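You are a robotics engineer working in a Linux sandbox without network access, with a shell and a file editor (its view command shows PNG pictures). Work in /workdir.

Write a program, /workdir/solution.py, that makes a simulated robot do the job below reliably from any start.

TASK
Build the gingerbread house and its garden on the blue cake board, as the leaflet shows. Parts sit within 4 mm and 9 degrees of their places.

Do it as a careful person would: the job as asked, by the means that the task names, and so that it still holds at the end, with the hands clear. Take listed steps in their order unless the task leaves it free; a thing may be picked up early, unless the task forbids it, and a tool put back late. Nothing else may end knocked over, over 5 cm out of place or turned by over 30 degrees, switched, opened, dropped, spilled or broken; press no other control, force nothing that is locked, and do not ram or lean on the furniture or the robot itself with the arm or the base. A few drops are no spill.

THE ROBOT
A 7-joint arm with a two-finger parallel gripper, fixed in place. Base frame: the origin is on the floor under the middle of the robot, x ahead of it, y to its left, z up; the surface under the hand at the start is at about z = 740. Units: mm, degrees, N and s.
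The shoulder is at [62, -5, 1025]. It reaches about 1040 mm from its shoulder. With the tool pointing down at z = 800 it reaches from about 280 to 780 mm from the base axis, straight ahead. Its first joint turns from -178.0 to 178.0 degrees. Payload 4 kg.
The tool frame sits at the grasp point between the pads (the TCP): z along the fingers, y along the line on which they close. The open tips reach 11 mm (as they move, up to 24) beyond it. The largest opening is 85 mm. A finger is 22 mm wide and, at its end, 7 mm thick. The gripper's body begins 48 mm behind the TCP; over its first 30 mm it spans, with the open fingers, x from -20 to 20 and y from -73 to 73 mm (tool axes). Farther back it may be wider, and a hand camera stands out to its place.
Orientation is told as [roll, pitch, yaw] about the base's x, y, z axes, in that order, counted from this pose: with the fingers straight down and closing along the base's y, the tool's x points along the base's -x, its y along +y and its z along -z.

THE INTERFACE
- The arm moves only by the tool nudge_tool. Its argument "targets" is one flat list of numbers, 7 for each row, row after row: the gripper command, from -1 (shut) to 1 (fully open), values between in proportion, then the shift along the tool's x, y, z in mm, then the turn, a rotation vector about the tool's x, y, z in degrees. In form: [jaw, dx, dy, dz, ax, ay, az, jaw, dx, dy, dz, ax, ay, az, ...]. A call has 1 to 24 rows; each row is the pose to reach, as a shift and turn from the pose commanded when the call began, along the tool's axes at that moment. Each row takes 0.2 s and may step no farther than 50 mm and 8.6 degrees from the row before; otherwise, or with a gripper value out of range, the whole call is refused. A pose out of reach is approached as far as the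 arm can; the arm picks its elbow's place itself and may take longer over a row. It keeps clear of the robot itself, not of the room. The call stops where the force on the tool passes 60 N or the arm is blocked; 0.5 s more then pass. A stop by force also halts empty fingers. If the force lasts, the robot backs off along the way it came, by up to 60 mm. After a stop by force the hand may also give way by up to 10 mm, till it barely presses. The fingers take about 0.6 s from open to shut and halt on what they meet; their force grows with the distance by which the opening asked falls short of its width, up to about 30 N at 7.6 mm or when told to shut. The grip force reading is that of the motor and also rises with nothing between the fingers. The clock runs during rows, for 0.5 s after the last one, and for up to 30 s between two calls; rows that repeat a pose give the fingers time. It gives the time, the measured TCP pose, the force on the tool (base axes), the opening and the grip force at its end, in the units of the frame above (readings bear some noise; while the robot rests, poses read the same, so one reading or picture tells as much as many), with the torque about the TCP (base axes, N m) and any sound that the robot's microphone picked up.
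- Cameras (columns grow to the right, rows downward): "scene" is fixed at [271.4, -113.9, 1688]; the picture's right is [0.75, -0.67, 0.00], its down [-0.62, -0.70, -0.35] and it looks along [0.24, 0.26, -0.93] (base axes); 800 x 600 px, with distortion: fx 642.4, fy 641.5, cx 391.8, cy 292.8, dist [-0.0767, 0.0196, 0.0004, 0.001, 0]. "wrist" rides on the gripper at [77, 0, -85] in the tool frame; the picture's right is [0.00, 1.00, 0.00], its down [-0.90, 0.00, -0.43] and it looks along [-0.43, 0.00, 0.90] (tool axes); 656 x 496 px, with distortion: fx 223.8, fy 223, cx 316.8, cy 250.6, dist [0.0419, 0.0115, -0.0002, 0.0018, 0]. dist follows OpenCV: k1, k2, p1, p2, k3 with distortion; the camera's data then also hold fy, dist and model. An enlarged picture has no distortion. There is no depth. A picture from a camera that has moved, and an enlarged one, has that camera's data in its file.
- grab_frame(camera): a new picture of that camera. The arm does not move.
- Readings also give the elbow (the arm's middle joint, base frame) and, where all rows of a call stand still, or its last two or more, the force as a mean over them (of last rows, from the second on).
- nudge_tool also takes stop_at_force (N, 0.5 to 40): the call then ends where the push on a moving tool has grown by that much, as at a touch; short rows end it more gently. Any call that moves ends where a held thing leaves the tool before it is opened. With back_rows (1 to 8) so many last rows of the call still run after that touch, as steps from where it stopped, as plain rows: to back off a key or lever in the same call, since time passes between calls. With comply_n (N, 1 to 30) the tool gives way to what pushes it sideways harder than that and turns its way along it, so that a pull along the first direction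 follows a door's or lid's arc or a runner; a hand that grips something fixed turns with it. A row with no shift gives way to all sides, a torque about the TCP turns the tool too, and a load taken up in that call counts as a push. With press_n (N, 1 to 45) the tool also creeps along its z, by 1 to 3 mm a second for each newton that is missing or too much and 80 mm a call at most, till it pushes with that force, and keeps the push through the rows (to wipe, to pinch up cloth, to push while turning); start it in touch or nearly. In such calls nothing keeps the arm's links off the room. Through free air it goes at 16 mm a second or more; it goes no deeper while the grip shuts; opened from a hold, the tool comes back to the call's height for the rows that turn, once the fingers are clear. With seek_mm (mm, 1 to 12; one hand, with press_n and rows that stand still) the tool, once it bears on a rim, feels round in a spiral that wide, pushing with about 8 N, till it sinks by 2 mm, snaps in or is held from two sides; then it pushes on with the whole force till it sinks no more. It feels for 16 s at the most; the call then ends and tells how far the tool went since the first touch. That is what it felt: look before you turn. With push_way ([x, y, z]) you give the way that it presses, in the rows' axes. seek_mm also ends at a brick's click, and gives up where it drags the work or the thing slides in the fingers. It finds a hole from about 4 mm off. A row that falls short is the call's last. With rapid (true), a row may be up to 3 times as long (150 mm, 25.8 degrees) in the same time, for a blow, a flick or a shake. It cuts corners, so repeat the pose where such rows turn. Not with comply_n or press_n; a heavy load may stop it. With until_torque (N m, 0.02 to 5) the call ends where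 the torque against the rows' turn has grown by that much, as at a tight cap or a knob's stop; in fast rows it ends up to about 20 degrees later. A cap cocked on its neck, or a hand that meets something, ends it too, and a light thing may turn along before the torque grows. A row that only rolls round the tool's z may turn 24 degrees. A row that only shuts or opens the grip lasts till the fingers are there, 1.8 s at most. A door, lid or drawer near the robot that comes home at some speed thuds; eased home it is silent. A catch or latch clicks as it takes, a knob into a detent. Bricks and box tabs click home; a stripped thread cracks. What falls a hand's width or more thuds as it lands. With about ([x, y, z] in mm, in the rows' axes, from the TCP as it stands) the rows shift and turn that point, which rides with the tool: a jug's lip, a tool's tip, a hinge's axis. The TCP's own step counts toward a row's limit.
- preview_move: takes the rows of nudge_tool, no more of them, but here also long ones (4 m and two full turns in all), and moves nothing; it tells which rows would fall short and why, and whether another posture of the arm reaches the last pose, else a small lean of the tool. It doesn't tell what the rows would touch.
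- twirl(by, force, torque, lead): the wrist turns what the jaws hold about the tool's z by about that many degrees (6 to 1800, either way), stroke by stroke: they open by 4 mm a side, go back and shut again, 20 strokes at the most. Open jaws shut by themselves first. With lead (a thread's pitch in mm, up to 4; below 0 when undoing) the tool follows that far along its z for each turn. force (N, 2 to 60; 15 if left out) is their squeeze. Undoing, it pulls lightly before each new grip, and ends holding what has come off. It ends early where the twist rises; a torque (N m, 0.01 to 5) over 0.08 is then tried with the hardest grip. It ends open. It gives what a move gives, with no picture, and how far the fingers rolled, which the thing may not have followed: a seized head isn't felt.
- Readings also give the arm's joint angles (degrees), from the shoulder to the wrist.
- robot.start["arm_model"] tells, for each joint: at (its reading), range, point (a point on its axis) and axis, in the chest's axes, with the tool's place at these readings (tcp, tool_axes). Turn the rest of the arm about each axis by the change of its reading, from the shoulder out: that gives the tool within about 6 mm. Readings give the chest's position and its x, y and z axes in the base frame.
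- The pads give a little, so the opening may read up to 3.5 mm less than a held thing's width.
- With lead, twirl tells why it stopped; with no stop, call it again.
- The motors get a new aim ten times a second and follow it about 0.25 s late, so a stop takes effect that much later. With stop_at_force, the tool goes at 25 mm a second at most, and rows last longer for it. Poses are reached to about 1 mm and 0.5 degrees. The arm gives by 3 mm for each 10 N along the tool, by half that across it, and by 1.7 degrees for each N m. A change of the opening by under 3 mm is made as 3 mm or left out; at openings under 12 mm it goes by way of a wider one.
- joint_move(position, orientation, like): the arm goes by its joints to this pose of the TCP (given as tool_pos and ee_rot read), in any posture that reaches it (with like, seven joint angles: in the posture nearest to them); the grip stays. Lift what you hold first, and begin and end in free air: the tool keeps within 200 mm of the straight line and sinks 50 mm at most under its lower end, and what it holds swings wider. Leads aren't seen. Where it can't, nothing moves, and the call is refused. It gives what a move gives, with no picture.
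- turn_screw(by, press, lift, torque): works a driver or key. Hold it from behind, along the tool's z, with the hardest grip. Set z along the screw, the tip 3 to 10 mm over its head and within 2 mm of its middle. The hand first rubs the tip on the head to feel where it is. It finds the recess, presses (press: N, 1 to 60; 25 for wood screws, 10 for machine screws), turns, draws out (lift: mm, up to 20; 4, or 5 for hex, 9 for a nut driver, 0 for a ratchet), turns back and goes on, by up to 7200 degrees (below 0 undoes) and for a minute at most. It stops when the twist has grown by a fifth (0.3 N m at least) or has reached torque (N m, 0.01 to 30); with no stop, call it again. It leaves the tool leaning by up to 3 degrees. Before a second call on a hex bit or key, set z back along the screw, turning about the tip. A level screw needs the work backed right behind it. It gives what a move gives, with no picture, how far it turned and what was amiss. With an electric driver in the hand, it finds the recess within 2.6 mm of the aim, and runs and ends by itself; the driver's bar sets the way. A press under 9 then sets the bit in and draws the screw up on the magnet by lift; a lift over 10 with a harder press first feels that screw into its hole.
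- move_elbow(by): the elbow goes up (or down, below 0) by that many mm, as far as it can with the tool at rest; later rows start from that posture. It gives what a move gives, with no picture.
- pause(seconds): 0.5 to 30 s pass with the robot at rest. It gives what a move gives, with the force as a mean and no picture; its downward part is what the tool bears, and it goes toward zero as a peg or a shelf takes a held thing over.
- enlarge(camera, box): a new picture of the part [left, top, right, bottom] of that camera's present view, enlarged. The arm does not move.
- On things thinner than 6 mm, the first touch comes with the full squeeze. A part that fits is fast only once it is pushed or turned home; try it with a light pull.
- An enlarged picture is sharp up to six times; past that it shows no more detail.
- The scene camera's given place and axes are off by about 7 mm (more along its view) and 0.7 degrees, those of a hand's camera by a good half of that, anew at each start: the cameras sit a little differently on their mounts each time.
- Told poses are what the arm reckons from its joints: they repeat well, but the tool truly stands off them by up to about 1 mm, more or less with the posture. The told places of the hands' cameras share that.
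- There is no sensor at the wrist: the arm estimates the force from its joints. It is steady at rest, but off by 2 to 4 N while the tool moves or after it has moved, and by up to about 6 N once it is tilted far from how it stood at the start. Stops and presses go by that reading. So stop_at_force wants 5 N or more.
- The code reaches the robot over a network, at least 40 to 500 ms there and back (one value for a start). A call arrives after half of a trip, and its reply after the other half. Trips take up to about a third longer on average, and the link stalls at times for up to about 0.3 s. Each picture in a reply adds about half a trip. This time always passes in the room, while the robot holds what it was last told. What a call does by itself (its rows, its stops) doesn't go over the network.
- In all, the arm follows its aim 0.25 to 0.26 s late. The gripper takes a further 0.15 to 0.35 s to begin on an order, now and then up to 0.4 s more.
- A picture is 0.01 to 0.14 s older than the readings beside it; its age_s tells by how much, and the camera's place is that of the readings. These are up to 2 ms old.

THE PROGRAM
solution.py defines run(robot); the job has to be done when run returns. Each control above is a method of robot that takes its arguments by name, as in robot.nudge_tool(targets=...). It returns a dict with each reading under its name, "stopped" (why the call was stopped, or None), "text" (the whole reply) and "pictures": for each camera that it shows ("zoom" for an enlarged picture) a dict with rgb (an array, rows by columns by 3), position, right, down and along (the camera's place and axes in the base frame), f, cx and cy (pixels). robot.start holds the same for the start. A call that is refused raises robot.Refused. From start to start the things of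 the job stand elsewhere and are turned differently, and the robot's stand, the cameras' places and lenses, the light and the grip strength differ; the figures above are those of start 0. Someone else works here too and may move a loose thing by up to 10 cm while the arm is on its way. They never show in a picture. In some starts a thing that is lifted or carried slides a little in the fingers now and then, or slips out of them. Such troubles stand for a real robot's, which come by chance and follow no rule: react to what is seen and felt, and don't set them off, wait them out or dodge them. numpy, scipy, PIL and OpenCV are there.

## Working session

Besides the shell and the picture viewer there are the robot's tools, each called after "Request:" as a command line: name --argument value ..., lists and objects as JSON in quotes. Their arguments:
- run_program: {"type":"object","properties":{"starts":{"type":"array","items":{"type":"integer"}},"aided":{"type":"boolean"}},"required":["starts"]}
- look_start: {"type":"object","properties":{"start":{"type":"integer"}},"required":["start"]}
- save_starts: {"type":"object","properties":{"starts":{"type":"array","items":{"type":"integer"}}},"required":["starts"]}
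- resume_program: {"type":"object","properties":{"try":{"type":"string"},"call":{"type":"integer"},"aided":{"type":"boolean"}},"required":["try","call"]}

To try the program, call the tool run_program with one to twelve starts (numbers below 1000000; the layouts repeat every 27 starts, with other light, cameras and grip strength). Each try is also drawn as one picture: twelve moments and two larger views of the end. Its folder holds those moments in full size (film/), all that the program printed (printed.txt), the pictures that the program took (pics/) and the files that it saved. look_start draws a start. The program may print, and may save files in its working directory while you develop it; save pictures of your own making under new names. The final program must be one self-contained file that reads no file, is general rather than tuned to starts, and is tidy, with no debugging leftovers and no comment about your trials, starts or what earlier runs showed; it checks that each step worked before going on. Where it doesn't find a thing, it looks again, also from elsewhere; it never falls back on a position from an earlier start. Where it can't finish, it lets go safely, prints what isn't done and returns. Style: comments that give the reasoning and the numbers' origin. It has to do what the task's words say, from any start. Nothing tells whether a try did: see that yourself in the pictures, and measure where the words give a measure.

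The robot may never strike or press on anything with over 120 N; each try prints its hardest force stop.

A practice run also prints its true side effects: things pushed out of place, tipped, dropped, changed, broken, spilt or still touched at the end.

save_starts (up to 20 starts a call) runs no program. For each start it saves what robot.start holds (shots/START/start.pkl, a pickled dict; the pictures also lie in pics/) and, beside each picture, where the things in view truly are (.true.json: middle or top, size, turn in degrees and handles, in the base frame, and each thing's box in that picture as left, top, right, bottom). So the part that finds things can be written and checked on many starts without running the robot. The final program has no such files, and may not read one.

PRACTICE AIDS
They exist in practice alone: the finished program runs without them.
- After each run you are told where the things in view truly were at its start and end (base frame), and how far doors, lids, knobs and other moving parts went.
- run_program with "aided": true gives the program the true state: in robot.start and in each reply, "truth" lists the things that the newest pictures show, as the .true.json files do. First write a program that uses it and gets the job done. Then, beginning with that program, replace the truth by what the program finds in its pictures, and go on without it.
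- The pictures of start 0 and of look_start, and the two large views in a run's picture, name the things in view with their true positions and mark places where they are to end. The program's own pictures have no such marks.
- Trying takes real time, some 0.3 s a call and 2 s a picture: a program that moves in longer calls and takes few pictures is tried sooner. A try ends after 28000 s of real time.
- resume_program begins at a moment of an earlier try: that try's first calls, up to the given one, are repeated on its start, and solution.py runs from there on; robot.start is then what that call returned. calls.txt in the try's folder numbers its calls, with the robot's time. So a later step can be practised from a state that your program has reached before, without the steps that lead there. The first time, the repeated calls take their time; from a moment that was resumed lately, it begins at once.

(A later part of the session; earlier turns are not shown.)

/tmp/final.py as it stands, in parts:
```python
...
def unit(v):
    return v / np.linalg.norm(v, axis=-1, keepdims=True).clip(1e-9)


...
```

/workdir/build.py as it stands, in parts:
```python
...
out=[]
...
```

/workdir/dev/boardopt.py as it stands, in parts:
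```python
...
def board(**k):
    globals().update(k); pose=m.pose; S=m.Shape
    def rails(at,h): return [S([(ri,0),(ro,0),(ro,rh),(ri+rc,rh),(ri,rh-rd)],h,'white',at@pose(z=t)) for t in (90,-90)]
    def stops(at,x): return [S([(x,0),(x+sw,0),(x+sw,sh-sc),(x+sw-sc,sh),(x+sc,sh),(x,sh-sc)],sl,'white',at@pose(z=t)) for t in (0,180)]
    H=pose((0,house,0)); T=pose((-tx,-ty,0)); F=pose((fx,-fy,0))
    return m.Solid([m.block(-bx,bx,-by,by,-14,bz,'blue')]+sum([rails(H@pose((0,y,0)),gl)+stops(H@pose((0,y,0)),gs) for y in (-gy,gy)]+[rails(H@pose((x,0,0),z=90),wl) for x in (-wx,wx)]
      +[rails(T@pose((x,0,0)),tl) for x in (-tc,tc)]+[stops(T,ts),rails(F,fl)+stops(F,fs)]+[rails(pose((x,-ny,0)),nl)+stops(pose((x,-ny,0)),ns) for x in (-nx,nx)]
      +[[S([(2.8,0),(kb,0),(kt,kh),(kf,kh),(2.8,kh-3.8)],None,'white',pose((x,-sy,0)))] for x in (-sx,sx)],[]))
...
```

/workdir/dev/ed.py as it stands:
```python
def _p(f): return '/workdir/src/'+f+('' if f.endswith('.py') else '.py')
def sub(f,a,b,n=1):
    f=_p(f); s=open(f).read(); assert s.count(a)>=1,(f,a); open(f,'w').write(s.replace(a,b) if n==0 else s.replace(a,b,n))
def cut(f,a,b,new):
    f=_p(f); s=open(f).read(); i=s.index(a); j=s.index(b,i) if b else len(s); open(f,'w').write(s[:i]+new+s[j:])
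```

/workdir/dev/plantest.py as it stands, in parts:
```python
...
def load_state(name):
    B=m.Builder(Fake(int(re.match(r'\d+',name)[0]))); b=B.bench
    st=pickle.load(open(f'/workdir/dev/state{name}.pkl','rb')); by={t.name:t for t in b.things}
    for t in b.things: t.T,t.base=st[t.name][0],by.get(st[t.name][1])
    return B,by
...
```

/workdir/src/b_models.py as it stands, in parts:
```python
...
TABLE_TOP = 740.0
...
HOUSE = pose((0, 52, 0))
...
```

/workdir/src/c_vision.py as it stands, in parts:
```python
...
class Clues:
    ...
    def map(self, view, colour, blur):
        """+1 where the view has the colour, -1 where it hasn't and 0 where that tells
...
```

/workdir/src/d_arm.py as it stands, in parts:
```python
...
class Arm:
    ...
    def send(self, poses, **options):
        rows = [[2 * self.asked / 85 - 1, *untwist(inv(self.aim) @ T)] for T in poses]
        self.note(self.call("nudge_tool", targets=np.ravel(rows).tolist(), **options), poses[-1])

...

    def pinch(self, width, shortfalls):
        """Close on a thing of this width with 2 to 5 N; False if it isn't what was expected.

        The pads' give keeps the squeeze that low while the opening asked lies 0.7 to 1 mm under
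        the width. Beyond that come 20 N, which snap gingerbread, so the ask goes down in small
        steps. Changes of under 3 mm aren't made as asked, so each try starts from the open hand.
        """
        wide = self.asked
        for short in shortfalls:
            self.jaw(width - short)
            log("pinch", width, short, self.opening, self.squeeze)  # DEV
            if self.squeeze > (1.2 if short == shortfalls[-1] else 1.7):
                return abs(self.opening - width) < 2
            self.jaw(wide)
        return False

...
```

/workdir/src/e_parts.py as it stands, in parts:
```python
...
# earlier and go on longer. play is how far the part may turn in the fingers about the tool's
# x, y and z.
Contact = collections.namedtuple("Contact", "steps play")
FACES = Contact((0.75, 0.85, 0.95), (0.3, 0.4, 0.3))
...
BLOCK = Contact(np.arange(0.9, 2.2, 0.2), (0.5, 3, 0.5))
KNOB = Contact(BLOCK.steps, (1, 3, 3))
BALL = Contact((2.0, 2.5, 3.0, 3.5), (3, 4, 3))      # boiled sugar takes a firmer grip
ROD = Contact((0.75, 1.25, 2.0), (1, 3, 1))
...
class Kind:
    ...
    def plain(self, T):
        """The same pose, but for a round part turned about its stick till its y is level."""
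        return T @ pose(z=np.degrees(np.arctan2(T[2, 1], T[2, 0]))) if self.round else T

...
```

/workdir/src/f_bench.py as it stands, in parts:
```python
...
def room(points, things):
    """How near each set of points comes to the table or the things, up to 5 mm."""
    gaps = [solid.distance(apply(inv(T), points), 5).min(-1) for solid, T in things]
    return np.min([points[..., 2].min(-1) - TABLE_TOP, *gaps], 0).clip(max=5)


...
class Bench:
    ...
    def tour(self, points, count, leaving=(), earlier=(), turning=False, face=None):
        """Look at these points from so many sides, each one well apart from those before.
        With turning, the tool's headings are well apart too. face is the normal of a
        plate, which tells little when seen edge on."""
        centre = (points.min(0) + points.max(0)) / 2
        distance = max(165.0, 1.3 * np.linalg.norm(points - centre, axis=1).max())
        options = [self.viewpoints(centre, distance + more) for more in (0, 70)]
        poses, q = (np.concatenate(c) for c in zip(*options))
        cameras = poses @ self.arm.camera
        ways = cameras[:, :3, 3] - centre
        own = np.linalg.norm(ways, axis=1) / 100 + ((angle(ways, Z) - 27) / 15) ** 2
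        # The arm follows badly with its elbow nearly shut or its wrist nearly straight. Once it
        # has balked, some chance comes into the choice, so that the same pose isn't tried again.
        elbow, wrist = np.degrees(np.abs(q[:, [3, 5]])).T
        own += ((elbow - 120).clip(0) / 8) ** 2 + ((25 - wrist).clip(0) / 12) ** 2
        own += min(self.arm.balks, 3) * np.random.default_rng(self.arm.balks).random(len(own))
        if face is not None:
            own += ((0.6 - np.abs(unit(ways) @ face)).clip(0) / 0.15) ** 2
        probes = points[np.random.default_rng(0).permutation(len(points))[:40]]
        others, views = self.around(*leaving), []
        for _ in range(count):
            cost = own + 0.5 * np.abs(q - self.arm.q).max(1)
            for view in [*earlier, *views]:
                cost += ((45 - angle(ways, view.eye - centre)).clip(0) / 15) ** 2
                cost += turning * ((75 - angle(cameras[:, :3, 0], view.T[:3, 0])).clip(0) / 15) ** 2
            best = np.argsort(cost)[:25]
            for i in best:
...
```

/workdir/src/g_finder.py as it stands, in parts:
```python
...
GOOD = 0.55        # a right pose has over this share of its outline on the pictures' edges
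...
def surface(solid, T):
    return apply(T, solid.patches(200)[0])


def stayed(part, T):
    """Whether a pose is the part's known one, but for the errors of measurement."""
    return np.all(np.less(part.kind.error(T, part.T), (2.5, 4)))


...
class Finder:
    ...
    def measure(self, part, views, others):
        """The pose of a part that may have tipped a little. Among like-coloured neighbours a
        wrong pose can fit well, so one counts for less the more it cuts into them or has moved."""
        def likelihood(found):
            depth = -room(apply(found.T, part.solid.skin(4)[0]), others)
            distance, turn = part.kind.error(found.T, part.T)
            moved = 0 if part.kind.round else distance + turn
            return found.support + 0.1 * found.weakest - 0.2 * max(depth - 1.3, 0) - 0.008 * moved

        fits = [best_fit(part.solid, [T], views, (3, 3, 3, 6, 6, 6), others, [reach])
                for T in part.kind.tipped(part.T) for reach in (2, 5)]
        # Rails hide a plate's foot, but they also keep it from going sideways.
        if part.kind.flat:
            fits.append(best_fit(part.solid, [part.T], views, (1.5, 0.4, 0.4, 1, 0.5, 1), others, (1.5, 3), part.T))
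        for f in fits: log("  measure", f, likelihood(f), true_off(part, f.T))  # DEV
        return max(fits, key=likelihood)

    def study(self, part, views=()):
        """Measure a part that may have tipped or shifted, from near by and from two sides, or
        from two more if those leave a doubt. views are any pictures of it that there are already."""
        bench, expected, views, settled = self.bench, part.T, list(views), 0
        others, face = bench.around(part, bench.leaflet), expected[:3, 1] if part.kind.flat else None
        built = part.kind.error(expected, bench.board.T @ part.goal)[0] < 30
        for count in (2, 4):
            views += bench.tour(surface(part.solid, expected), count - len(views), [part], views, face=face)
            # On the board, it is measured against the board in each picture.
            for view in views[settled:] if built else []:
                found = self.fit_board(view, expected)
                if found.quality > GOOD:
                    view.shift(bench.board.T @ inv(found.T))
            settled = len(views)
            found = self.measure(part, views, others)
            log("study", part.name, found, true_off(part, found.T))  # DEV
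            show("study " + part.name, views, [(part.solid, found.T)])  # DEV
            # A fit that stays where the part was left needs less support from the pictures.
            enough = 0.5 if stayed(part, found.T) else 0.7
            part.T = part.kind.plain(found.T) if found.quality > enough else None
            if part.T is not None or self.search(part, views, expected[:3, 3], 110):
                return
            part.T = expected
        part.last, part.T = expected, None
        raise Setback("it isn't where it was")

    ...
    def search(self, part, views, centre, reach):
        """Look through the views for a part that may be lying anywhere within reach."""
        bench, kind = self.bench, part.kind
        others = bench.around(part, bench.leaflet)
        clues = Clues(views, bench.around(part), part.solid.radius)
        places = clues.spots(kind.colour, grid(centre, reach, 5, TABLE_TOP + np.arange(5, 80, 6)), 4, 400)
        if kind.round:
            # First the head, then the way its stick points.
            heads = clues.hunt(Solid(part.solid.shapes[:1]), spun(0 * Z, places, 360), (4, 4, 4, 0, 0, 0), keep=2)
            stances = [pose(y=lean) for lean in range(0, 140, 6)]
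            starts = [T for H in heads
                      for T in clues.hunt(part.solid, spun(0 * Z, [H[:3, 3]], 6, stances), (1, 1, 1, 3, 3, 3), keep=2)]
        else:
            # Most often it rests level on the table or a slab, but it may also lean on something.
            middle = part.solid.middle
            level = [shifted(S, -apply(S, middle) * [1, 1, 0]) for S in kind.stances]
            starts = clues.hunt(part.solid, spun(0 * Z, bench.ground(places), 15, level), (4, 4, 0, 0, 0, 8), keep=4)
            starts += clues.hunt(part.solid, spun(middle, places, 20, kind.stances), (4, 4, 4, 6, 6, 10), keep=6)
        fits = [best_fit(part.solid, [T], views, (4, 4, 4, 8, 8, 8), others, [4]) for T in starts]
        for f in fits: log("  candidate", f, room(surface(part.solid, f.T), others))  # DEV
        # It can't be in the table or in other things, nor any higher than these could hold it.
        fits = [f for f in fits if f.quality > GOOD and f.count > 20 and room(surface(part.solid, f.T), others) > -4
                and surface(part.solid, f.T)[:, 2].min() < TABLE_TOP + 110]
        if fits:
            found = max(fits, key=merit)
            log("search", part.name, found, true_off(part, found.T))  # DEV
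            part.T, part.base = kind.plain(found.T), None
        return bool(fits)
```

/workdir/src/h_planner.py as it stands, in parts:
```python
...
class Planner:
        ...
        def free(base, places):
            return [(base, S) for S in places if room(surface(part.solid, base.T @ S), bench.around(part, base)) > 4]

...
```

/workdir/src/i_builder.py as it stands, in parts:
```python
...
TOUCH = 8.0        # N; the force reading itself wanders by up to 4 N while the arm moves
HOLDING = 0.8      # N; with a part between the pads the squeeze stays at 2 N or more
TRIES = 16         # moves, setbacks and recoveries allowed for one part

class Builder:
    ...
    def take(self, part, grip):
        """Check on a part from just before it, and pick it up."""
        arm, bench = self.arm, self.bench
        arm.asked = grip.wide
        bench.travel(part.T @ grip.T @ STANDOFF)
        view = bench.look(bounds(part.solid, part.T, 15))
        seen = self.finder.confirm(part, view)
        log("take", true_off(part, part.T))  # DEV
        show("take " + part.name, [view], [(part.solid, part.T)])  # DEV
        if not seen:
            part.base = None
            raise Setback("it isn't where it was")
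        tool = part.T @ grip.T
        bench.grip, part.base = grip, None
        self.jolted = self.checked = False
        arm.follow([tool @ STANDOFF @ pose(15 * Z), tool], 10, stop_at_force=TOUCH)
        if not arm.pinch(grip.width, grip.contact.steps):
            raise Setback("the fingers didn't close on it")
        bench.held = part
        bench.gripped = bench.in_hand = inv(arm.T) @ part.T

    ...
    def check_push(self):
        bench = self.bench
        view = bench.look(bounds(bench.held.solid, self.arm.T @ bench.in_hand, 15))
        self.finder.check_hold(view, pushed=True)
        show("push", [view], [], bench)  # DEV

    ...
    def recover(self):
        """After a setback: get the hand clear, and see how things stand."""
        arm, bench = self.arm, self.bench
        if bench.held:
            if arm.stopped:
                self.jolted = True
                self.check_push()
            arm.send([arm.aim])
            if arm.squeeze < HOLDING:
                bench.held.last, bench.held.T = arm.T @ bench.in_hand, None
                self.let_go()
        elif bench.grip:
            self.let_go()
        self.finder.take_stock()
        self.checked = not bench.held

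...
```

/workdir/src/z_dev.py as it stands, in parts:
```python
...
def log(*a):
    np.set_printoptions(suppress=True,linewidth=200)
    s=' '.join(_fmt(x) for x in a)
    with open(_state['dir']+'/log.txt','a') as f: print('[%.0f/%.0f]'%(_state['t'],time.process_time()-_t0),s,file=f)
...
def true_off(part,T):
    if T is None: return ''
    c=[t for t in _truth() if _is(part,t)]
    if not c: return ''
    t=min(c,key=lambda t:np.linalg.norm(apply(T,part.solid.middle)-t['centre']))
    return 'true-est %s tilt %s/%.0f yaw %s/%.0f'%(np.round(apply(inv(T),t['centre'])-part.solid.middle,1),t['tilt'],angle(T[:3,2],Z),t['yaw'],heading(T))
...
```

```bash
cd /workdir && python - <<'E'
import sys; sys.path.insert(0,'/workdir/dev')
from ed import *
sub('g_finder.py','''        for f in fits: log("  measure", f, likelihood(f), true_off(part, f.T))  # DEV
''','')
sub('g_finder.py','''        for f in fits: log("  candidate", f, room(surface(part.solid, f.T), others))  # DEV
        # It can't be in the table or in other things, nor any higher than these could hold it.
        fits = [f for f in fits if f.quality > GOOD and f.count > 20 and room(surface(part.solid, f.T), others) > -4
                and surface(part.solid, f.T)[:, 2].min() < TABLE_TOP + 110]
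''','''        for f in fits: log("  candidate", f, room(surface(part.solid, f.T) + 2.5 * Z, others))  # DEV

        def possible(T):
            """It can't be inside other things, given that its height is known to 2.5 mm and
            the rest to 2, nor any higher than they could hold it."""
            points = surface(part.solid, T)
            return room(points + 2.5 * Z, others) > -2 and points[:, 2].min() < TABLE_TOP + 110

        fits = [f for f in fits if f.quality > GOOD and f.count > 20 and possible(f.T)]
''')
sub('g_finder.py','''            enough = 0.5 if stayed(part, found.T) else 0.7
            part.T = part.kind.plain(found.T) if found.quality > enough else None
            if part.T is not None or self.search(part, views, expected[:3, 3], 110):
                return
            part.T = expected
''','''            still = stayed(part, found.T)
            if found.quality > (0.5 if still else 0.7):
                part.T = part.kind.plain(found.T)
                return
            if count == 4 or not still or found.quality < 0.3:
                if self.search(part, views, expected[:3, 3], 110):
                    return
''')
sub('f_bench.py','''        With turning, the tool's headings are well apart too. face is the normal of a
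        plate, which tells little when seen edge on."""''','''        With turning, the tool's headings are well apart too. face is the normal of a
        plate, which tells little when seen edge on, and is best seen from outside the house."""''')
sub('f_bench.py','''            own += ((0.6 - np.abs(unit(ways) @ face)).clip(0) / 0.15) ** 2
''','''            outward = (centre - (self.board.T @ HOUSE)[:3, 3]) @ face
            own += ((0.6 - np.abs(unit(ways) @ face)).clip(0) / 0.15) ** 2
            own += 2 * (ways @ face * outward < 0) * (abs(outward) < 50)
''')
E
grep -n "part.T = None\|part.T, part.base\|part.last" src/*.py; git status 2>/dev/null | head -1; cp src/f_bench.py /tmp/fb.py; sed -i 's/own += 2 \* (ways/own += 0 * (ways/' src/f_bench.py; python replay.py runs/039_start81 135; cp /tmp/fb.py src/f_bench.py; grep "candidate\|search" runs/039_start81/re/log.txt | cut -c1-170 | tail -40
```

```text
src/g_finder.py:174:                        part.T, part.base = found.T, None
src/g_finder.py:179:            part.last, part.T, part.base = part.T, None, None
src/g_finder.py:185:                part.T = part.last
src/g_finder.py:316:        part.last, part.T = expected, None
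src/g_finder.py:321:        centre = np.r_[part.last[:2, 3], TABLE_TOP]
src/g_finder.py:399:            part.T, part.base = kind.plain(found.T), None
left roof: it has slipped out of the fingers
limit
[73/57]   candidate q0.83/0.70 s0.63 n513 at [637.7 -63.9 750.6] ypr [105.6   0.5  90.7] 1.34
[73/57]   candidate q0.35/0.24 s0.23 n437 at [656.6 -56.1 773.5] ypr [104.6   4.7 179. ] -1.83
[73/57]   candidate q0.31/0.12 s0.22 n437 at [657.6 -57.6 773.7] ypr [-75.6  -1.5 179.4] -0.79
[73/57]   candidate q0.23/0.12 s0.11 n457 at [649.5 -59.8 778.5] ypr [-158.2    4.2 -177.6] 3.29
[73/57]   candidate q0.83/0.71 s0.63 n516 at [637.7 -63.8 750.5] ypr [105.5   0.5  90.7] 1.24
[73/57]   candidate q0.45/0.22 s0.26 n472 at [637.6 -59.8 748.7] ypr [28.7 77.3 16.9] -4.04
[73/57]   candidate q0.49/0.40 s0.29 n484 at [636.3 -61.4 752.9] ypr [61.1 75.2 44. ] -0.87
[73/57]   candidate q0.28/0.20 s0.20 n453 at [653.6 -53.5 780.8] ypr [ 105.5    6.8 -174.9] 4.88
[73/57]   candidate q0.57/0.44 s0.31 n447 at [643.7 -67.7 742.5] ypr [20.6 71.6  0. ] -10.13
[73/57]   candidate q0.26/0.21 s0.14 n474 at [658.7 -44.3 761.4] ypr [ 55.3  65.6 153.6] -6.18
[73/57] search chimney q0.83/0.70 s0.63 n513 at [637.7 -63.9 750.6] ypr [105.6   0.5  90.7] true-est [ 1.   0.7 -0. ] tilt 90/91 yaw 106.0/106
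[73/60]   candidate q0.99/0.99 s0.84 n466 at [ 576.8 -117.2  761.7] ypr [-94.2  79.7   9.9] 2.60
[73/60]   candidate q0.98/0.96 s0.84 n466 at [ 576.8 -117.2  761.9] ypr [-96.5  82.1   7.2] 2.64
[73/60] search red lollipop q0.99/0.99 s0.84 n466 at [ 576.8 -117.2  761.7] ypr [-94.2  79.7   9.9] true-est [-0.5 -0.6 -0.6] tilt 80/80 yaw -14.0/-94
```

```bash
cd /workdir && grep -n " 30[0-9]\.[0-9] s" runs/039_start81/calls.txt | head -3; sed -i 's/own += 2 \* (ways/own += 0 * (ways/' src/f_bench.py; python replay.py runs/039_start81 143; cp /tmp/fb.py src/f_bench.py; grep "candidate\|search" runs/039_start81/re/log.txt | grep -v "^\[73" | cut -c1-170 | tail -14
```

```text
134:134 300.5 s nudge_tool
135:135 300.6 s enlarge
136:136 302.9 s nudge_tool
left roof: it has slipped out of the fingers
left roof: the arm fell short of its aim: no reason given
diverged at call 139: nudge_tool vs enlarge
[303/89]   candidate q0.49/0.02 s0.41 n592 at [417.  -66.2 750.3] ypr [ 3.7 -0.5  1.7] 1.30
[303/89]   candidate q0.80/0.60 s0.54 n605 at [425.9 -65.7 750.4] ypr [-176.3    0.2   -1.3] 1.95
[303/89]   candidate q0.29/0.15 s0.20 n505 at [426.4 -65.7 747.4] ypr [-43.8   0.2   4.3] -3.90
[303/89]   candidate q0.21/0.15 s0.09 n427 at [421.8 -63.4 749.2] ypr [126.    1.    2.9] -2.77
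[303/89]   candidate q0.00/0.00 s0.00 n1 at [420.7 -72.8 730.3] ypr [ 2.3 -1.7 12.1] -18.64
[303/89]   candidate q0.59/0.00 s0.24 n139 at [433.  -74.1 731.4] ypr [179.4  33.9  -8.4] -28.83
[303/89]   candidate q0.36/0.00 s0.17 n254 at [423.1 -71.  741.4] ypr [30.2 13.5 18.3] -19.15
[303/89]   candidate q0.54/0.32 s0.35 n287 at [425.9 -66.  742.7] ypr [-166.6    4.3  -11.9] -7.67
[303/89]   candidate q0.26/0.24 s0.14 n588 at [425.8 -63.9 761.5] ypr [167.5  -3.5 -12.6] 1.30
[303/89]   candidate q0.36/0.23 s0.25 n357 at [426.6 -66.1 746.3] ypr [135.6   1.9  -4.6] -4.55
[303/89] search left roof q0.80/0.60 s0.54 n605 at [425.9 -65.7 750.4] ypr [-176.3    0.2   -1.3] true-est [-0.2 -0.9 -1.1] tilt 0/1 yaw 4.0/-176
```

```bash
cd /workdir && cat > /tmp/sq.py <<'E'
import glob,re,numpy as np,collections
held=collections.defaultdict(list); free=[]; low=[]
for f in sorted(glob.glob('runs/03[3-9]*/log.txt')):
    h=None; last=None
    for l in open(f):
        s=l[l.index(']')+2:]
        if s.startswith('pinch'):
            a=[float(x) for x in s.split()[1:]]; h=a if a[3]>1.2 else None
        elif s.startswith('   arm'):
            o,g=map(float,re.search(r' o([\d.-]+) g([\d.-]+)',s).groups())
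            if h and o>h[0]+3: h=None
            if h:
                held[round(h[0])].append(g)
                if g<1.1: low.append((f.split('/')[1],l[:l.index(']')+1],h,o,g))
            elif o>last+0 if last else 0: free.append(g)
            last=1
for k in sorted(held): print(k,len(held[k]),np.percentile(held[k],[0,1,5,50,95,100]))
print('free',np.percentile(free,[50,90,95,99,99.9]), np.bincount((np.array(free)*10).round().astype(int))[:12])
for x in low[:40]: print(x)
E
python /tmp/sq.py
```

```text
4 11 [0.000e+00 1.000e-02 5.000e-02 2.510e+01 2.565e+01 2.570e+01]
7 801 [ 0.9  1.5  1.9  3.2  4.9 17.1]
18 183 [0.    0.082 1.31  2.3   3.1   3.8  ]
20 13 [4.3   4.324 4.42  6.9   7.82  8.   ]
21 19 [3.3   3.318 3.39  3.9   4.41  4.5  ]
22 312 [ 1.3    1.411  1.8    4.4    7.    11.5  ]
23 63 [2.1   2.162 2.6   3.3   4.29  4.5  ]
32 12 [1.6   1.633 1.765 2.4   3.49  3.6  ]
free [ 0.1     1.8     3.2     5.067  20.0505] [1412 1407  186    8    1    3    1    2    3    5    6    4]
('033_start74', '[248/48]', [17.7, 0.9, 17.7, 1.8], 17.7, 1.0)
('033_start74', '[251/49]', [17.7, 0.9, 17.7, 1.8], 17.7, 1.0)
('034_start58', '[116/32]', [4.0, 0.75, 3.9, 19.2], 3.6, 0.0)
('034_start58', '[117/32]', [4.0, 0.75, 3.9, 19.2], 3.6, 0.1)
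('037_start69', '[245/42]', [17.7, 0.9, 17.6, 1.8], 17.6, 0.8)
('039_start81', '[114/36]', [7.0, 0.75, 6.8, 2.2], 6.8, 0.9)
('039_start81', '[284/53]', [17.7, 1.5, 17.7, 2.0], 16.3, 0.1)
('039_start81', '[287/53]', [17.7, 1.5, 17.7, 2.0], 16.3, 0.0)
('039_start81', '[289/53]', [17.7, 1.5, 17.7, 2.0], 16.3, 0.0)
('039_start81', '[290/54]', [17.7, 1.5, 17.7, 2.0], 16.3, 0.1)
```

```bash
cd /workdir && cat > /tmp/pn.py <<'E'
import glob,re,numpy as np,collections
t=collections.defaultdict(list)
for f in sorted(glob.glob('runs/0*/log.txt')):
    for l in open(f):
        m=re.search(r'\] pinch ([\d.]+) ([\d.-]+) ([\d.]+) ([\d.]+)$',l)
        if m:
            w,s,o,g=map(float,m.groups())
            if w in (17.7,7.0,32.0) or (w==22 and s<1.95): t[w,s].append(g)
for k in sorted(t): print(k,len(t[k]),np.round(np.percentile(t[k],[0,10,50,90,100]),1))
E
python /tmp/pn.py; grep -h "slipped\|left the tool" runs/0*/log.txt -l; for f in $(grep -l "SETBACK.*\(slipped\|left the tool\)" runs/0*/log.txt); do echo $f; grep "SETBACK.*\(slipped\|left the tool\)\|\] pinch" $f | grep -B1 SETBACK | cut -c1-110; done
```

```text
(7.0, 0.1) 102 [0.  0.  0.1 1.4 3.6]
(7.0, 0.4) 132 [0.  0.  0.1 3.6 5. ]
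(7.0, 0.55) 93 [0.  0.  0.7 2.9 3.9]
(7.0, 0.7) 77 [ 0.1  1.2  2.5  3.7 29.2]
(7.0, 0.75) 218 [ 0.   1.5  3.   4.5 17.2]
(7.0, 0.85) 63 [0.  1.2 2.7 3.6 4.3]
(7.0, 0.95) 8 [1.7 2.1 3.2 3.9 4. ]
(7.0, 1.0) 10 [0.  1.7 2.4 3.1 3.8]
(7.0, 1.15) 1 [0. 0. 0. 0. 0.]
(17.7, 0.9) 49 [0.5 1.  1.8 2.6 3.3]
(17.7, 1.0) 32 [0.  1.2 1.8 2.6 3.6]
(17.7, 1.1) 24 [1.4 1.6 2.3 3.2 7.3]
(17.7, 1.3) 30 [0.1 2.2 2.9 3.6 8.9]
(17.7, 1.5) 1 [2. 2. 2. 2. 2.]
(17.7, 1.6) 6 [0.  0.8 2.8 4.2 5.4]
(17.7, 1.9) 2 [0.  0.3 1.3 2.3 2.6]
(17.7, 2.2) 1 [0. 0. 0. 0. 0.]
(22.0, 0.9) 22 [0.5 0.8 1.6 2.8 4.4]
(22.0, 1.0) 15 [0.6 1.3 2.2 4.  4.8]
(22.0, 1.1) 12 [1.8 2.  2.5 3.  3.5]
(22.0, 1.3) 8 [2.2 2.6 3.2 5.  8.9]
(22.0, 1.6) 1 [2.2 2.2 2.2 2.2 2.2]
(22.0, 1.9) 1 [4.8 4.8 4.8 4.8 4.8]
(32.0, 0.9) 5 [0.  0.4 1.6 2.7 3.2]
(32.0, 1.0) 9 [1.  1.5 1.8 3.5 3.6]
(32.0, 1.1) 3 [0.  0.4 2.2 3.2 3.4]
(32.0, 1.3) 7 [0.1 1.5 2.9 3.3 3.4]
(32.0, 1.5) 1 [0.1 0.1 0.1 0.1 0.1]
(32.0, 1.7) 1 [0.1 0.1 0.1 0.1 0.1]
(32.0, 1.9) 1 [0. 0. 0. 0. 0.]
(32.0, 2.1) 1 [0. 0. 0. 0. 0.]
runs/020_start16/log.txt
runs/020_start19/log.txt
runs/022_start22/log.txt
runs/027_start29/log.txt
runs/031_start11/log.txt
runs/034_start58/log.txt
runs/036_start67/log.txt
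runs/039_start81/log.txt
runs/022_start22/log.txt
[230/26] pinch 17.70 1.30 17.70 8.90
[231/26] SETBACK left roof the arm was stopped: stopped in row 5: the held thing left the tool; the commanded 
runs/036_start67/log.txt
[462/71] pinch 21.65 2.00 20.90 20.70
[463/71] SETBACK red lollipop the arm was stopped: stopped in row 1: the held thing left the tool; the command
runs/039_start81/log.txt
[280/53] pinch 17.70 1.50 17.70 2.00
[289/54] SETBACK left roof it has slipped out of the fingers
```

```bash
cd /workdir && python - <<'E'
import sys; sys.path.insert(0,'/workdir/dev')
from ed import *
sub('i_builder.py','''HOLDING = 0.8      # N; with a part between the pads the squeeze stays at 2 N or more
''','''HOLDING = 0.45     # N; empty fingers read 0.3 N at most, and a gentle grip may relax to under 1 N
''')
sub('i_builder.py','''            if arm.stopped:
                self.jolted = True
                self.check_push()
            arm.send([arm.aim])
            if arm.squeeze < HOLDING:
                bench.held.last, bench.held.T = arm.T @ bench.in_hand, None
''','''            # The arm stops where a part falls out. If it hasn't, the part was never lifted.
            last = arm.T @ bench.in_hand if arm.stopped else bench.held.T
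            if arm.stopped:
                self.jolted = True
                self.check_push()
            arm.send([arm.aim])
            if arm.squeeze < HOLDING:
                bench.held.last, bench.held.T = last, None
''')
sub('i_builder.py','arm.pinch(grip.width, grip.contact.steps)','arm.pinch(grip.width, grip.contact.steps, grip.contact.firm)')
sub('d_arm.py','def pinch(self, width, shortfalls):','def pinch(self, width, shortfalls, firm):')
sub('d_arm.py','if short == shortfalls[-1] else 1.7)','if short == shortfalls[-1] else firm)')
sub('e_parts.py','''# x, y and z.
Contact = collections.namedtuple("Contact", "steps play")''','''# x, y and z, and firm is the squeeze (N) that is enough.
Contact = collections.namedtuple("Contact", "steps play firm", defaults=[1.7])''')
sub('e_parts.py','''KNOB = Contact(BLOCK.steps, (1, 3, 3))
BALL = Contact((2.0, 2.5, 3.0, 3.5), (3, 4, 3))      # boiled sugar takes a firmer grip''','''KNOB = Contact(BLOCK.steps, (1, 3, 3), 2.2)          # it tapers upward, and a roof is heavy
BALL = Contact((2.0, 2.5, 3.0, 3.5), (3, 4, 3))      # boiled sugar takes a firmer grip''')
E
python build.py; grep -n "own += 2" src/f_bench.py; grep -n "MODE=" src/z_dev.py
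```

```text
184:            own += 2 * (ways @ face * outward < 0) * (abs(outward) < 50)
69:MODE='full'
```

Request:
run_program --starts '[108,109,112,113,116]' --aided true

```text
start 108: the program ran to its end; ended at 676 s after 325 calls; force stops 0; side effects: none; picture: runs/040_start108/film.png
truly, at the start (base frame, mm): blue cake board middle [528.0, 159.0, 754.0], turned -86.0 degrees; gingerbread window gable middle [572.0, 387.0, 803.0], turned -90.0 degrees; gingerbread door gable middle [617.0, 387.0, 803.0], turned -90.0 degrees; gingerbread side piece middle [347.0, 389.0, 781.0], turned -90.0 degrees; gingerbread side piece middle [392.0, 389.0, 781.0], turned -90.0 degrees; gingerbread roof piece middle [428.0, -68.0, 762.0], turned 0.0 degrees; gingerbread roof piece middle [520.0, -68.0, 762.0], turned 0.0 degrees; gingerbread chimney middle [655.0, -58.0, 751.0], turned 106.0 degrees; forked tree half middle [482.0, 388.0, 783.0], turned -90.0 degrees; pointed tree half middle [527.0, 388.0, 793.0], turned -90.0 degrees; gingerbread figure middle [437.0, 388.0, 783.0], turned -90.0 degrees; red lollipop middle [582.0, -94.0, 758.0], turned -14.0 degrees; yellow lollipop middle [599.0, -23.0, 784.0], turned -90.0 degrees; gingerbread fence middle [323.0, -68.0, 766.0], turned -90.0 degrees; gingerbread fence middle [365.0, -68.0, 766.0], turned -90.0 degrees; flat holder middle [463.0, -68.0, 752.0], turned -90.0 degrees
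truly, at the end (base frame, mm): blue cake board middle [528.0, 159.0, 754.0], turned -86.0 degrees; gingerbread window gable middle [619.0, 166.0, 807.0], turned -85.0 degrees; gingerbread door gable middle [541.0, 160.0, 807.0], turned -86.0 degrees; gingerbread side piece middle [577.0, 207.0, 785.0], turned -176.0 degrees; gingerbread roof piece middle [579.0, 200.0, 847.0], turned -86.0 degrees; gingerbread roof piece middle [584.0, 125.0, 847.0], turned 94.0 degrees; gingerbread chimney middle [581.0, 163.0, 875.0], turned 94.0 degrees; forked tree half middle [490.0, 243.0, 787.0], turned -86.0 degrees; pointed tree half middle [490.0, 243.0, 797.0], turned -176.0 degrees; gingerbread figure middle [505.0, 74.0, 787.0], turned -86.0 degrees; red lollipop middle [467.0, 180.0, 788.0], turned 28.0 degrees; yellow lollipop middle [475.0, 131.0, 788.0], turned -100.0 degrees; gingerbread fence middle [425.0, 222.0, 770.0], turned 94.0 degrees; gingerbread fence middle [436.0, 81.0, 770.0], turned 94.0 degrees; slotted holder middle [482.0, 388.0, 749.0], turned -90.0 degrees; dolly peg middle [350.0, 501.0, 747.0], turned -85.0 degrees
red lollipop: the arm was stopped: stopped in row 5: the force on the tool changed by as much as was asked; the commanded pose now lies on the row's line, as far along as the tool got
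All parts are in their places.

start 109: the program ran to its end; ended at 636 s after 279 calls; force stops 0; side effects: none; picture: runs/040_start109/film.png
truly, at the start (base frame, mm): blue cake board middle [206.0, 498.0, 754.0], turned 50.0 degrees; gingerbread window gable middle [149.0, 746.0, 803.0], turned -46.0 degrees; gingerbread door gable middle [182.0, 777.0, 803.0], turned -46.0 degrees; gingerbread side piece middle [-13.0, 590.0, 781.0], turned -46.0 degrees; gingerbread side piece middle [19.0, 621.0, 781.0], turned -46.0 degrees; gingerbread roof piece middle [351.0, 325.0, 762.0], turned 45.0 degrees; gingerbread roof piece middle [416.0, 390.0, 762.0], turned 45.0 degrees; gingerbread chimney middle [471.0, 446.0, 768.0], turned -45.0 degrees; forked tree half middle [84.0, 683.0, 783.0], turned -46.0 degrees; pointed tree half middle [117.0, 715.0, 793.0], turned -46.0 degrees; gingerbread figure middle [52.0, 652.0, 783.0], turned -46.0 degrees; red lollipop middle [504.0, 411.0, 784.0], turned -45.0 degrees; yellow lollipop middle [443.0, 514.0, 753.0], turned 25.0 degrees; gingerbread fence middle [276.0, 251.0, 766.0], turned -45.0 degrees; gingerbread fence middle [306.0, 281.0, 766.0], turned -45.0 degrees; flat holder middle [375.0, 350.0, 752.0], turned -45.0 degrees
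truly, at the end (base frame, mm): blue cake board middle [206.0, 498.0, 754.0], turned 50.0 degrees; gingerbread window gable middle [137.0, 557.0, 807.0], turned -130.0 degrees; gingerbread door gable middle [196.0, 507.0, 807.0], turned -130.0 degrees; gingerbread side piece middle [137.0, 498.0, 785.0], turned -40.0 degrees; gingerbread side piece middle [194.0, 566.0, 785.0], turned -40.0 degrees; gingerbread roof piece middle [143.0, 503.0, 847.0], turned 50.0 degrees; gingerbread roof piece middle [191.0, 560.0, 847.0], turned 50.0 degrees; gingerbread chimney middle [167.0, 532.0, 876.0], turned -130.0 degrees; forked tree half middle [173.0, 410.0, 787.0], turned -130.0 degrees; pointed tree half middle [173.0, 410.0, 797.0], turned -40.0 degrees; gingerbread figure middle [281.0, 540.0, 787.0], turned -130.0 degrees; red lollipop middle [236.0, 444.0, 788.0], turned -25.0 degrees; yellow lollipop middle [263.0, 480.0, 788.0], turned -176.0 degrees; gingerbread fence middle [235.0, 380.0, 770.0], turned -130.0 degrees; gingerbread fence middle [328.0, 490.0, 770.0], turned -130.0 degrees
right roof: it isn't where it was
All parts are in their places.

start 112: the program ran to its end; ended at 620 s after 289 calls; force stops 0; side effects: none; picture: runs/040_start112/film.png
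truly, at the start (base frame, mm): blue cake board middle [587.0, 319.0, 754.0], turned -90.0 degrees; gingerbread window gable middle [611.0, 548.0, 803.0], turned -87.0 degrees; gingerbread door gable middle [656.0, 550.0, 803.0], turned -87.0 degrees; gingerbread side piece middle [386.0, 538.0, 781.0], turned -87.0 degrees; gingerbread side piece middle [431.0, 540.0, 781.0], turned -87.0 degrees; gingerbread roof piece middle [478.0, 96.0, 762.0], turned -2.0 degrees; gingerbread roof piece middle [570.0, 92.0, 762.0], turned -2.0 degrees; gingerbread chimney middle [647.0, 89.0, 768.0], turned -92.0 degrees; forked tree half middle [521.0, 544.0, 783.0], turned -87.0 degrees; pointed tree half middle [566.0, 546.0, 793.0], turned -87.0 degrees; gingerbread figure middle [476.0, 542.0, 783.0], turned -87.0 degrees; red lollipop middle [627.0, 49.0, 757.0], turned 9.0 degrees; yellow lollipop middle [665.0, 153.0, 753.0], turned 72.0 degrees; gingerbread fence middle [373.0, 100.0, 766.0], turned -92.0 degrees; gingerbread fence middle [415.0, 98.0, 766.0], turned -92.0 degrees; slotted holder middle [521.0, 544.0, 749.0], turned -87.0 degrees
truly, at the end (base frame, mm): blue cake board middle [587.0, 319.0, 754.0], turned -90.0 degrees; gingerbread window gable middle [679.0, 319.0, 807.0], turned -90.0 degrees; gingerbread door gable middle [600.0, 319.0, 807.0], turned -90.0 degrees; gingerbread roof piece middle [641.0, 356.0, 847.0], turned 90.0 degrees; gingerbread roof piece middle [640.0, 282.0, 847.0], turned 90.0 degrees; gingerbread chimney middle [641.0, 319.0, 875.0], turned -90.0 degrees; forked tree half middle [556.0, 407.0, 787.0], turned -90.0 degrees; pointed tree half middle [557.0, 407.0, 797.0], turned 180.0 degrees; gingerbread figure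 middle [557.0, 237.0, 787.0], turned -90.0 degrees; red lollipop middle [527.0, 345.0, 788.0], turned 160.0 degrees; yellow lollipop middle [527.0, 295.0, 788.0], turned 138.0 degrees; gingerbread fence middle [490.0, 392.0, 770.0], turned -91.0 degrees; gingerbread fence middle [489.0, 249.0, 770.0], turned -90.0 degrees
All parts are in their places.

start 113: the program ran to its end; ended at 7 s after 7 calls; force stops 0; side effects: none; picture: runs/040_start113/film.png
truly, at the start (base frame, mm): blue cake board middle [399.0, 557.0, 754.0], turned 129.0 degrees; gingerbread window gable middle [251.0, 737.0, 803.0], turned -46.0 degrees; gingerbread door gable middle [284.0, 768.0, 803.0], turned -46.0 degrees; gingerbread side piece middle [89.0, 581.0, 781.0], turned -46.0 degrees; gingerbread side piece middle [121.0, 612.0, 781.0], turned -46.0 degrees; gingerbread roof piece middle [492.0, 325.0, 762.0], turned 45.0 degrees; gingerbread roof piece middle [557.0, 390.0, 762.0], turned 45.0 degrees; gingerbread chimney middle [628.0, 489.0, 758.0], turned -51.0 degrees; forked tree half middle [186.0, 674.0, 783.0], turned -46.0 degrees; pointed tree half middle [219.0, 705.0, 793.0], turned -46.0 degrees; gingerbread figure middle [154.0, 643.0, 783.0], turned -46.0 degrees; red lollipop middle [645.0, 411.0, 784.0], turned -45.0 degrees; yellow lollipop middle [599.0, 452.0, 757.0], turned -53.0 degrees; gingerbread fence middle [418.0, 251.0, 766.0], turned -45.0 degrees; gingerbread fence middle [448.0, 281.0, 766.0], turned -45.0 degrees
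truly, at the end (base frame, mm): blue cake board middle [399.0, 557.0, 754.0], turned 129.0 degrees; gingerbread window gable middle [251.0, 737.0, 803.0], turned -46.0 degrees; gingerbread door gable middle [284.0, 768.0, 803.0], turned -46.0 degrees; gingerbread side piece middle [89.0, 581.0, 781.0], turned -46.0 degrees; gingerbread side piece middle [121.0, 612.0, 781.0], turned -46.0 degrees; gingerbread roof piece middle [492.0, 325.0, 762.0], turned 45.0 degrees; gingerbread roof piece middle [557.0, 390.0, 762.0], turned 45.0 degrees; gingerbread chimney middle [628.0, 489.0, 758.0], turned -51.0 degrees; forked tree half middle [186.0, 674.0, 783.0], turned -46.0 degrees; pointed tree half middle [219.0, 705.0, 793.0], turned -46.0 degrees; gingerbread figure middle [154.0, 643.0, 783.0], turned -46.0 degrees; red lollipop middle [645.0, 411.0, 784.0], turned -45.0 degrees; yellow lollipop middle [599.0, 452.0, 757.0], turned -53.0 degrees; gingerbread fence middle [418.0, 251.0, 766.0], turned -45.0 degrees; gingerbread fence middle [448.0, 281.0, 766.0], turned -45.0 degrees
looking again: the arm fell short of its aim: no reason given
looking again: the arm fell short of its aim: no reason given
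Stopped: the arm fell short of its aim: no reason given. Not in place: window gable, door gable, left side piece, right side piece, left roof, right roof, chimney, forked tree half, pointed tree half, red lollipop, yellow lollipop, figure, left fence, right fence.

start 116: the program ran to its end; ended at 610 s after 297 calls; force stops 0; side effects: none; picture: runs/040_start116/film.png
truly, at the start (base frame, mm): blue cake board middle [532.0, 267.0, 754.0], turned -92.0 degrees; gingerbread window gable middle [603.0, 488.0, 803.0], turned -90.0 degrees; gingerbread door gable middle [648.0, 488.0, 803.0], turned -90.0 degrees; gingerbread side piece middle [378.0, 488.0, 781.0], turned -90.0 degrees; gingerbread side piece middle [423.0, 488.0, 781.0], turned -90.0 degrees; gingerbread roof piece middle [478.0, 32.0, 762.0], turned 0.0 degrees; gingerbread roof piece middle [570.0, 32.0, 762.0], turned 0.0 degrees; gingerbread chimney middle [648.0, 32.0, 768.0], turned -90.0 degrees; forked tree half middle [513.0, 488.0, 783.0], turned -90.0 degrees; pointed tree half middle [558.0, 488.0, 793.0], turned -90.0 degrees; gingerbread figure middle [468.0, 488.0, 783.0], turned -90.0 degrees; red lollipop middle [647.0, -15.0, 784.0], turned -90.0 degrees; yellow lollipop middle [640.0, 128.0, 747.0], turned -80.0 degrees; gingerbread fence middle [373.0, 32.0, 766.0], turned -90.0 degrees; gingerbread fence middle [415.0, 32.0, 766.0], turned -90.0 degrees; flat holder middle [513.0, 32.0, 752.0], turned -90.0 degrees
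truly, at the end (base frame, mm): blue cake board middle [532.0, 267.0, 754.0], turned -92.0 degrees; gingerbread window gable middle [622.0, 262.0, 807.0], turned -92.0 degrees; gingerbread door gable middle [544.0, 265.0, 807.0], turned -92.0 degrees; gingerbread side piece middle [585.0, 309.0, 785.0], turned 178.0 degrees; gingerbread side piece middle [581.0, 221.0, 785.0], turned 178.0 degrees; gingerbread roof piece middle [585.0, 301.0, 847.0], turned 88.0 degrees; gingerbread roof piece middle [581.0, 227.0, 847.0], turned 88.0 degrees; gingerbread chimney middle [584.0, 264.0, 875.0], turned -92.0 degrees; forked tree half middle [503.0, 355.0, 787.0], turned -92.0 degrees; pointed tree half middle [503.0, 354.0, 797.0], turned 178.0 degrees; gingerbread figure middle [498.0, 185.0, 787.0], turned -93.0 degrees; red lollipop middle [474.0, 291.0, 788.0], turned -47.0 degrees; yellow lollipop middle [474.0, 243.0, 788.0], turned -32.0 degrees; gingerbread fence middle [437.0, 342.0, 770.0], turned -93.0 degrees; gingerbread fence middle [431.0, 199.0, 770.0], turned -93.0 degrees; flat holder middle [513.0, 32.0, 752.0], turned -90.0 degrees
All parts are in their places.
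```

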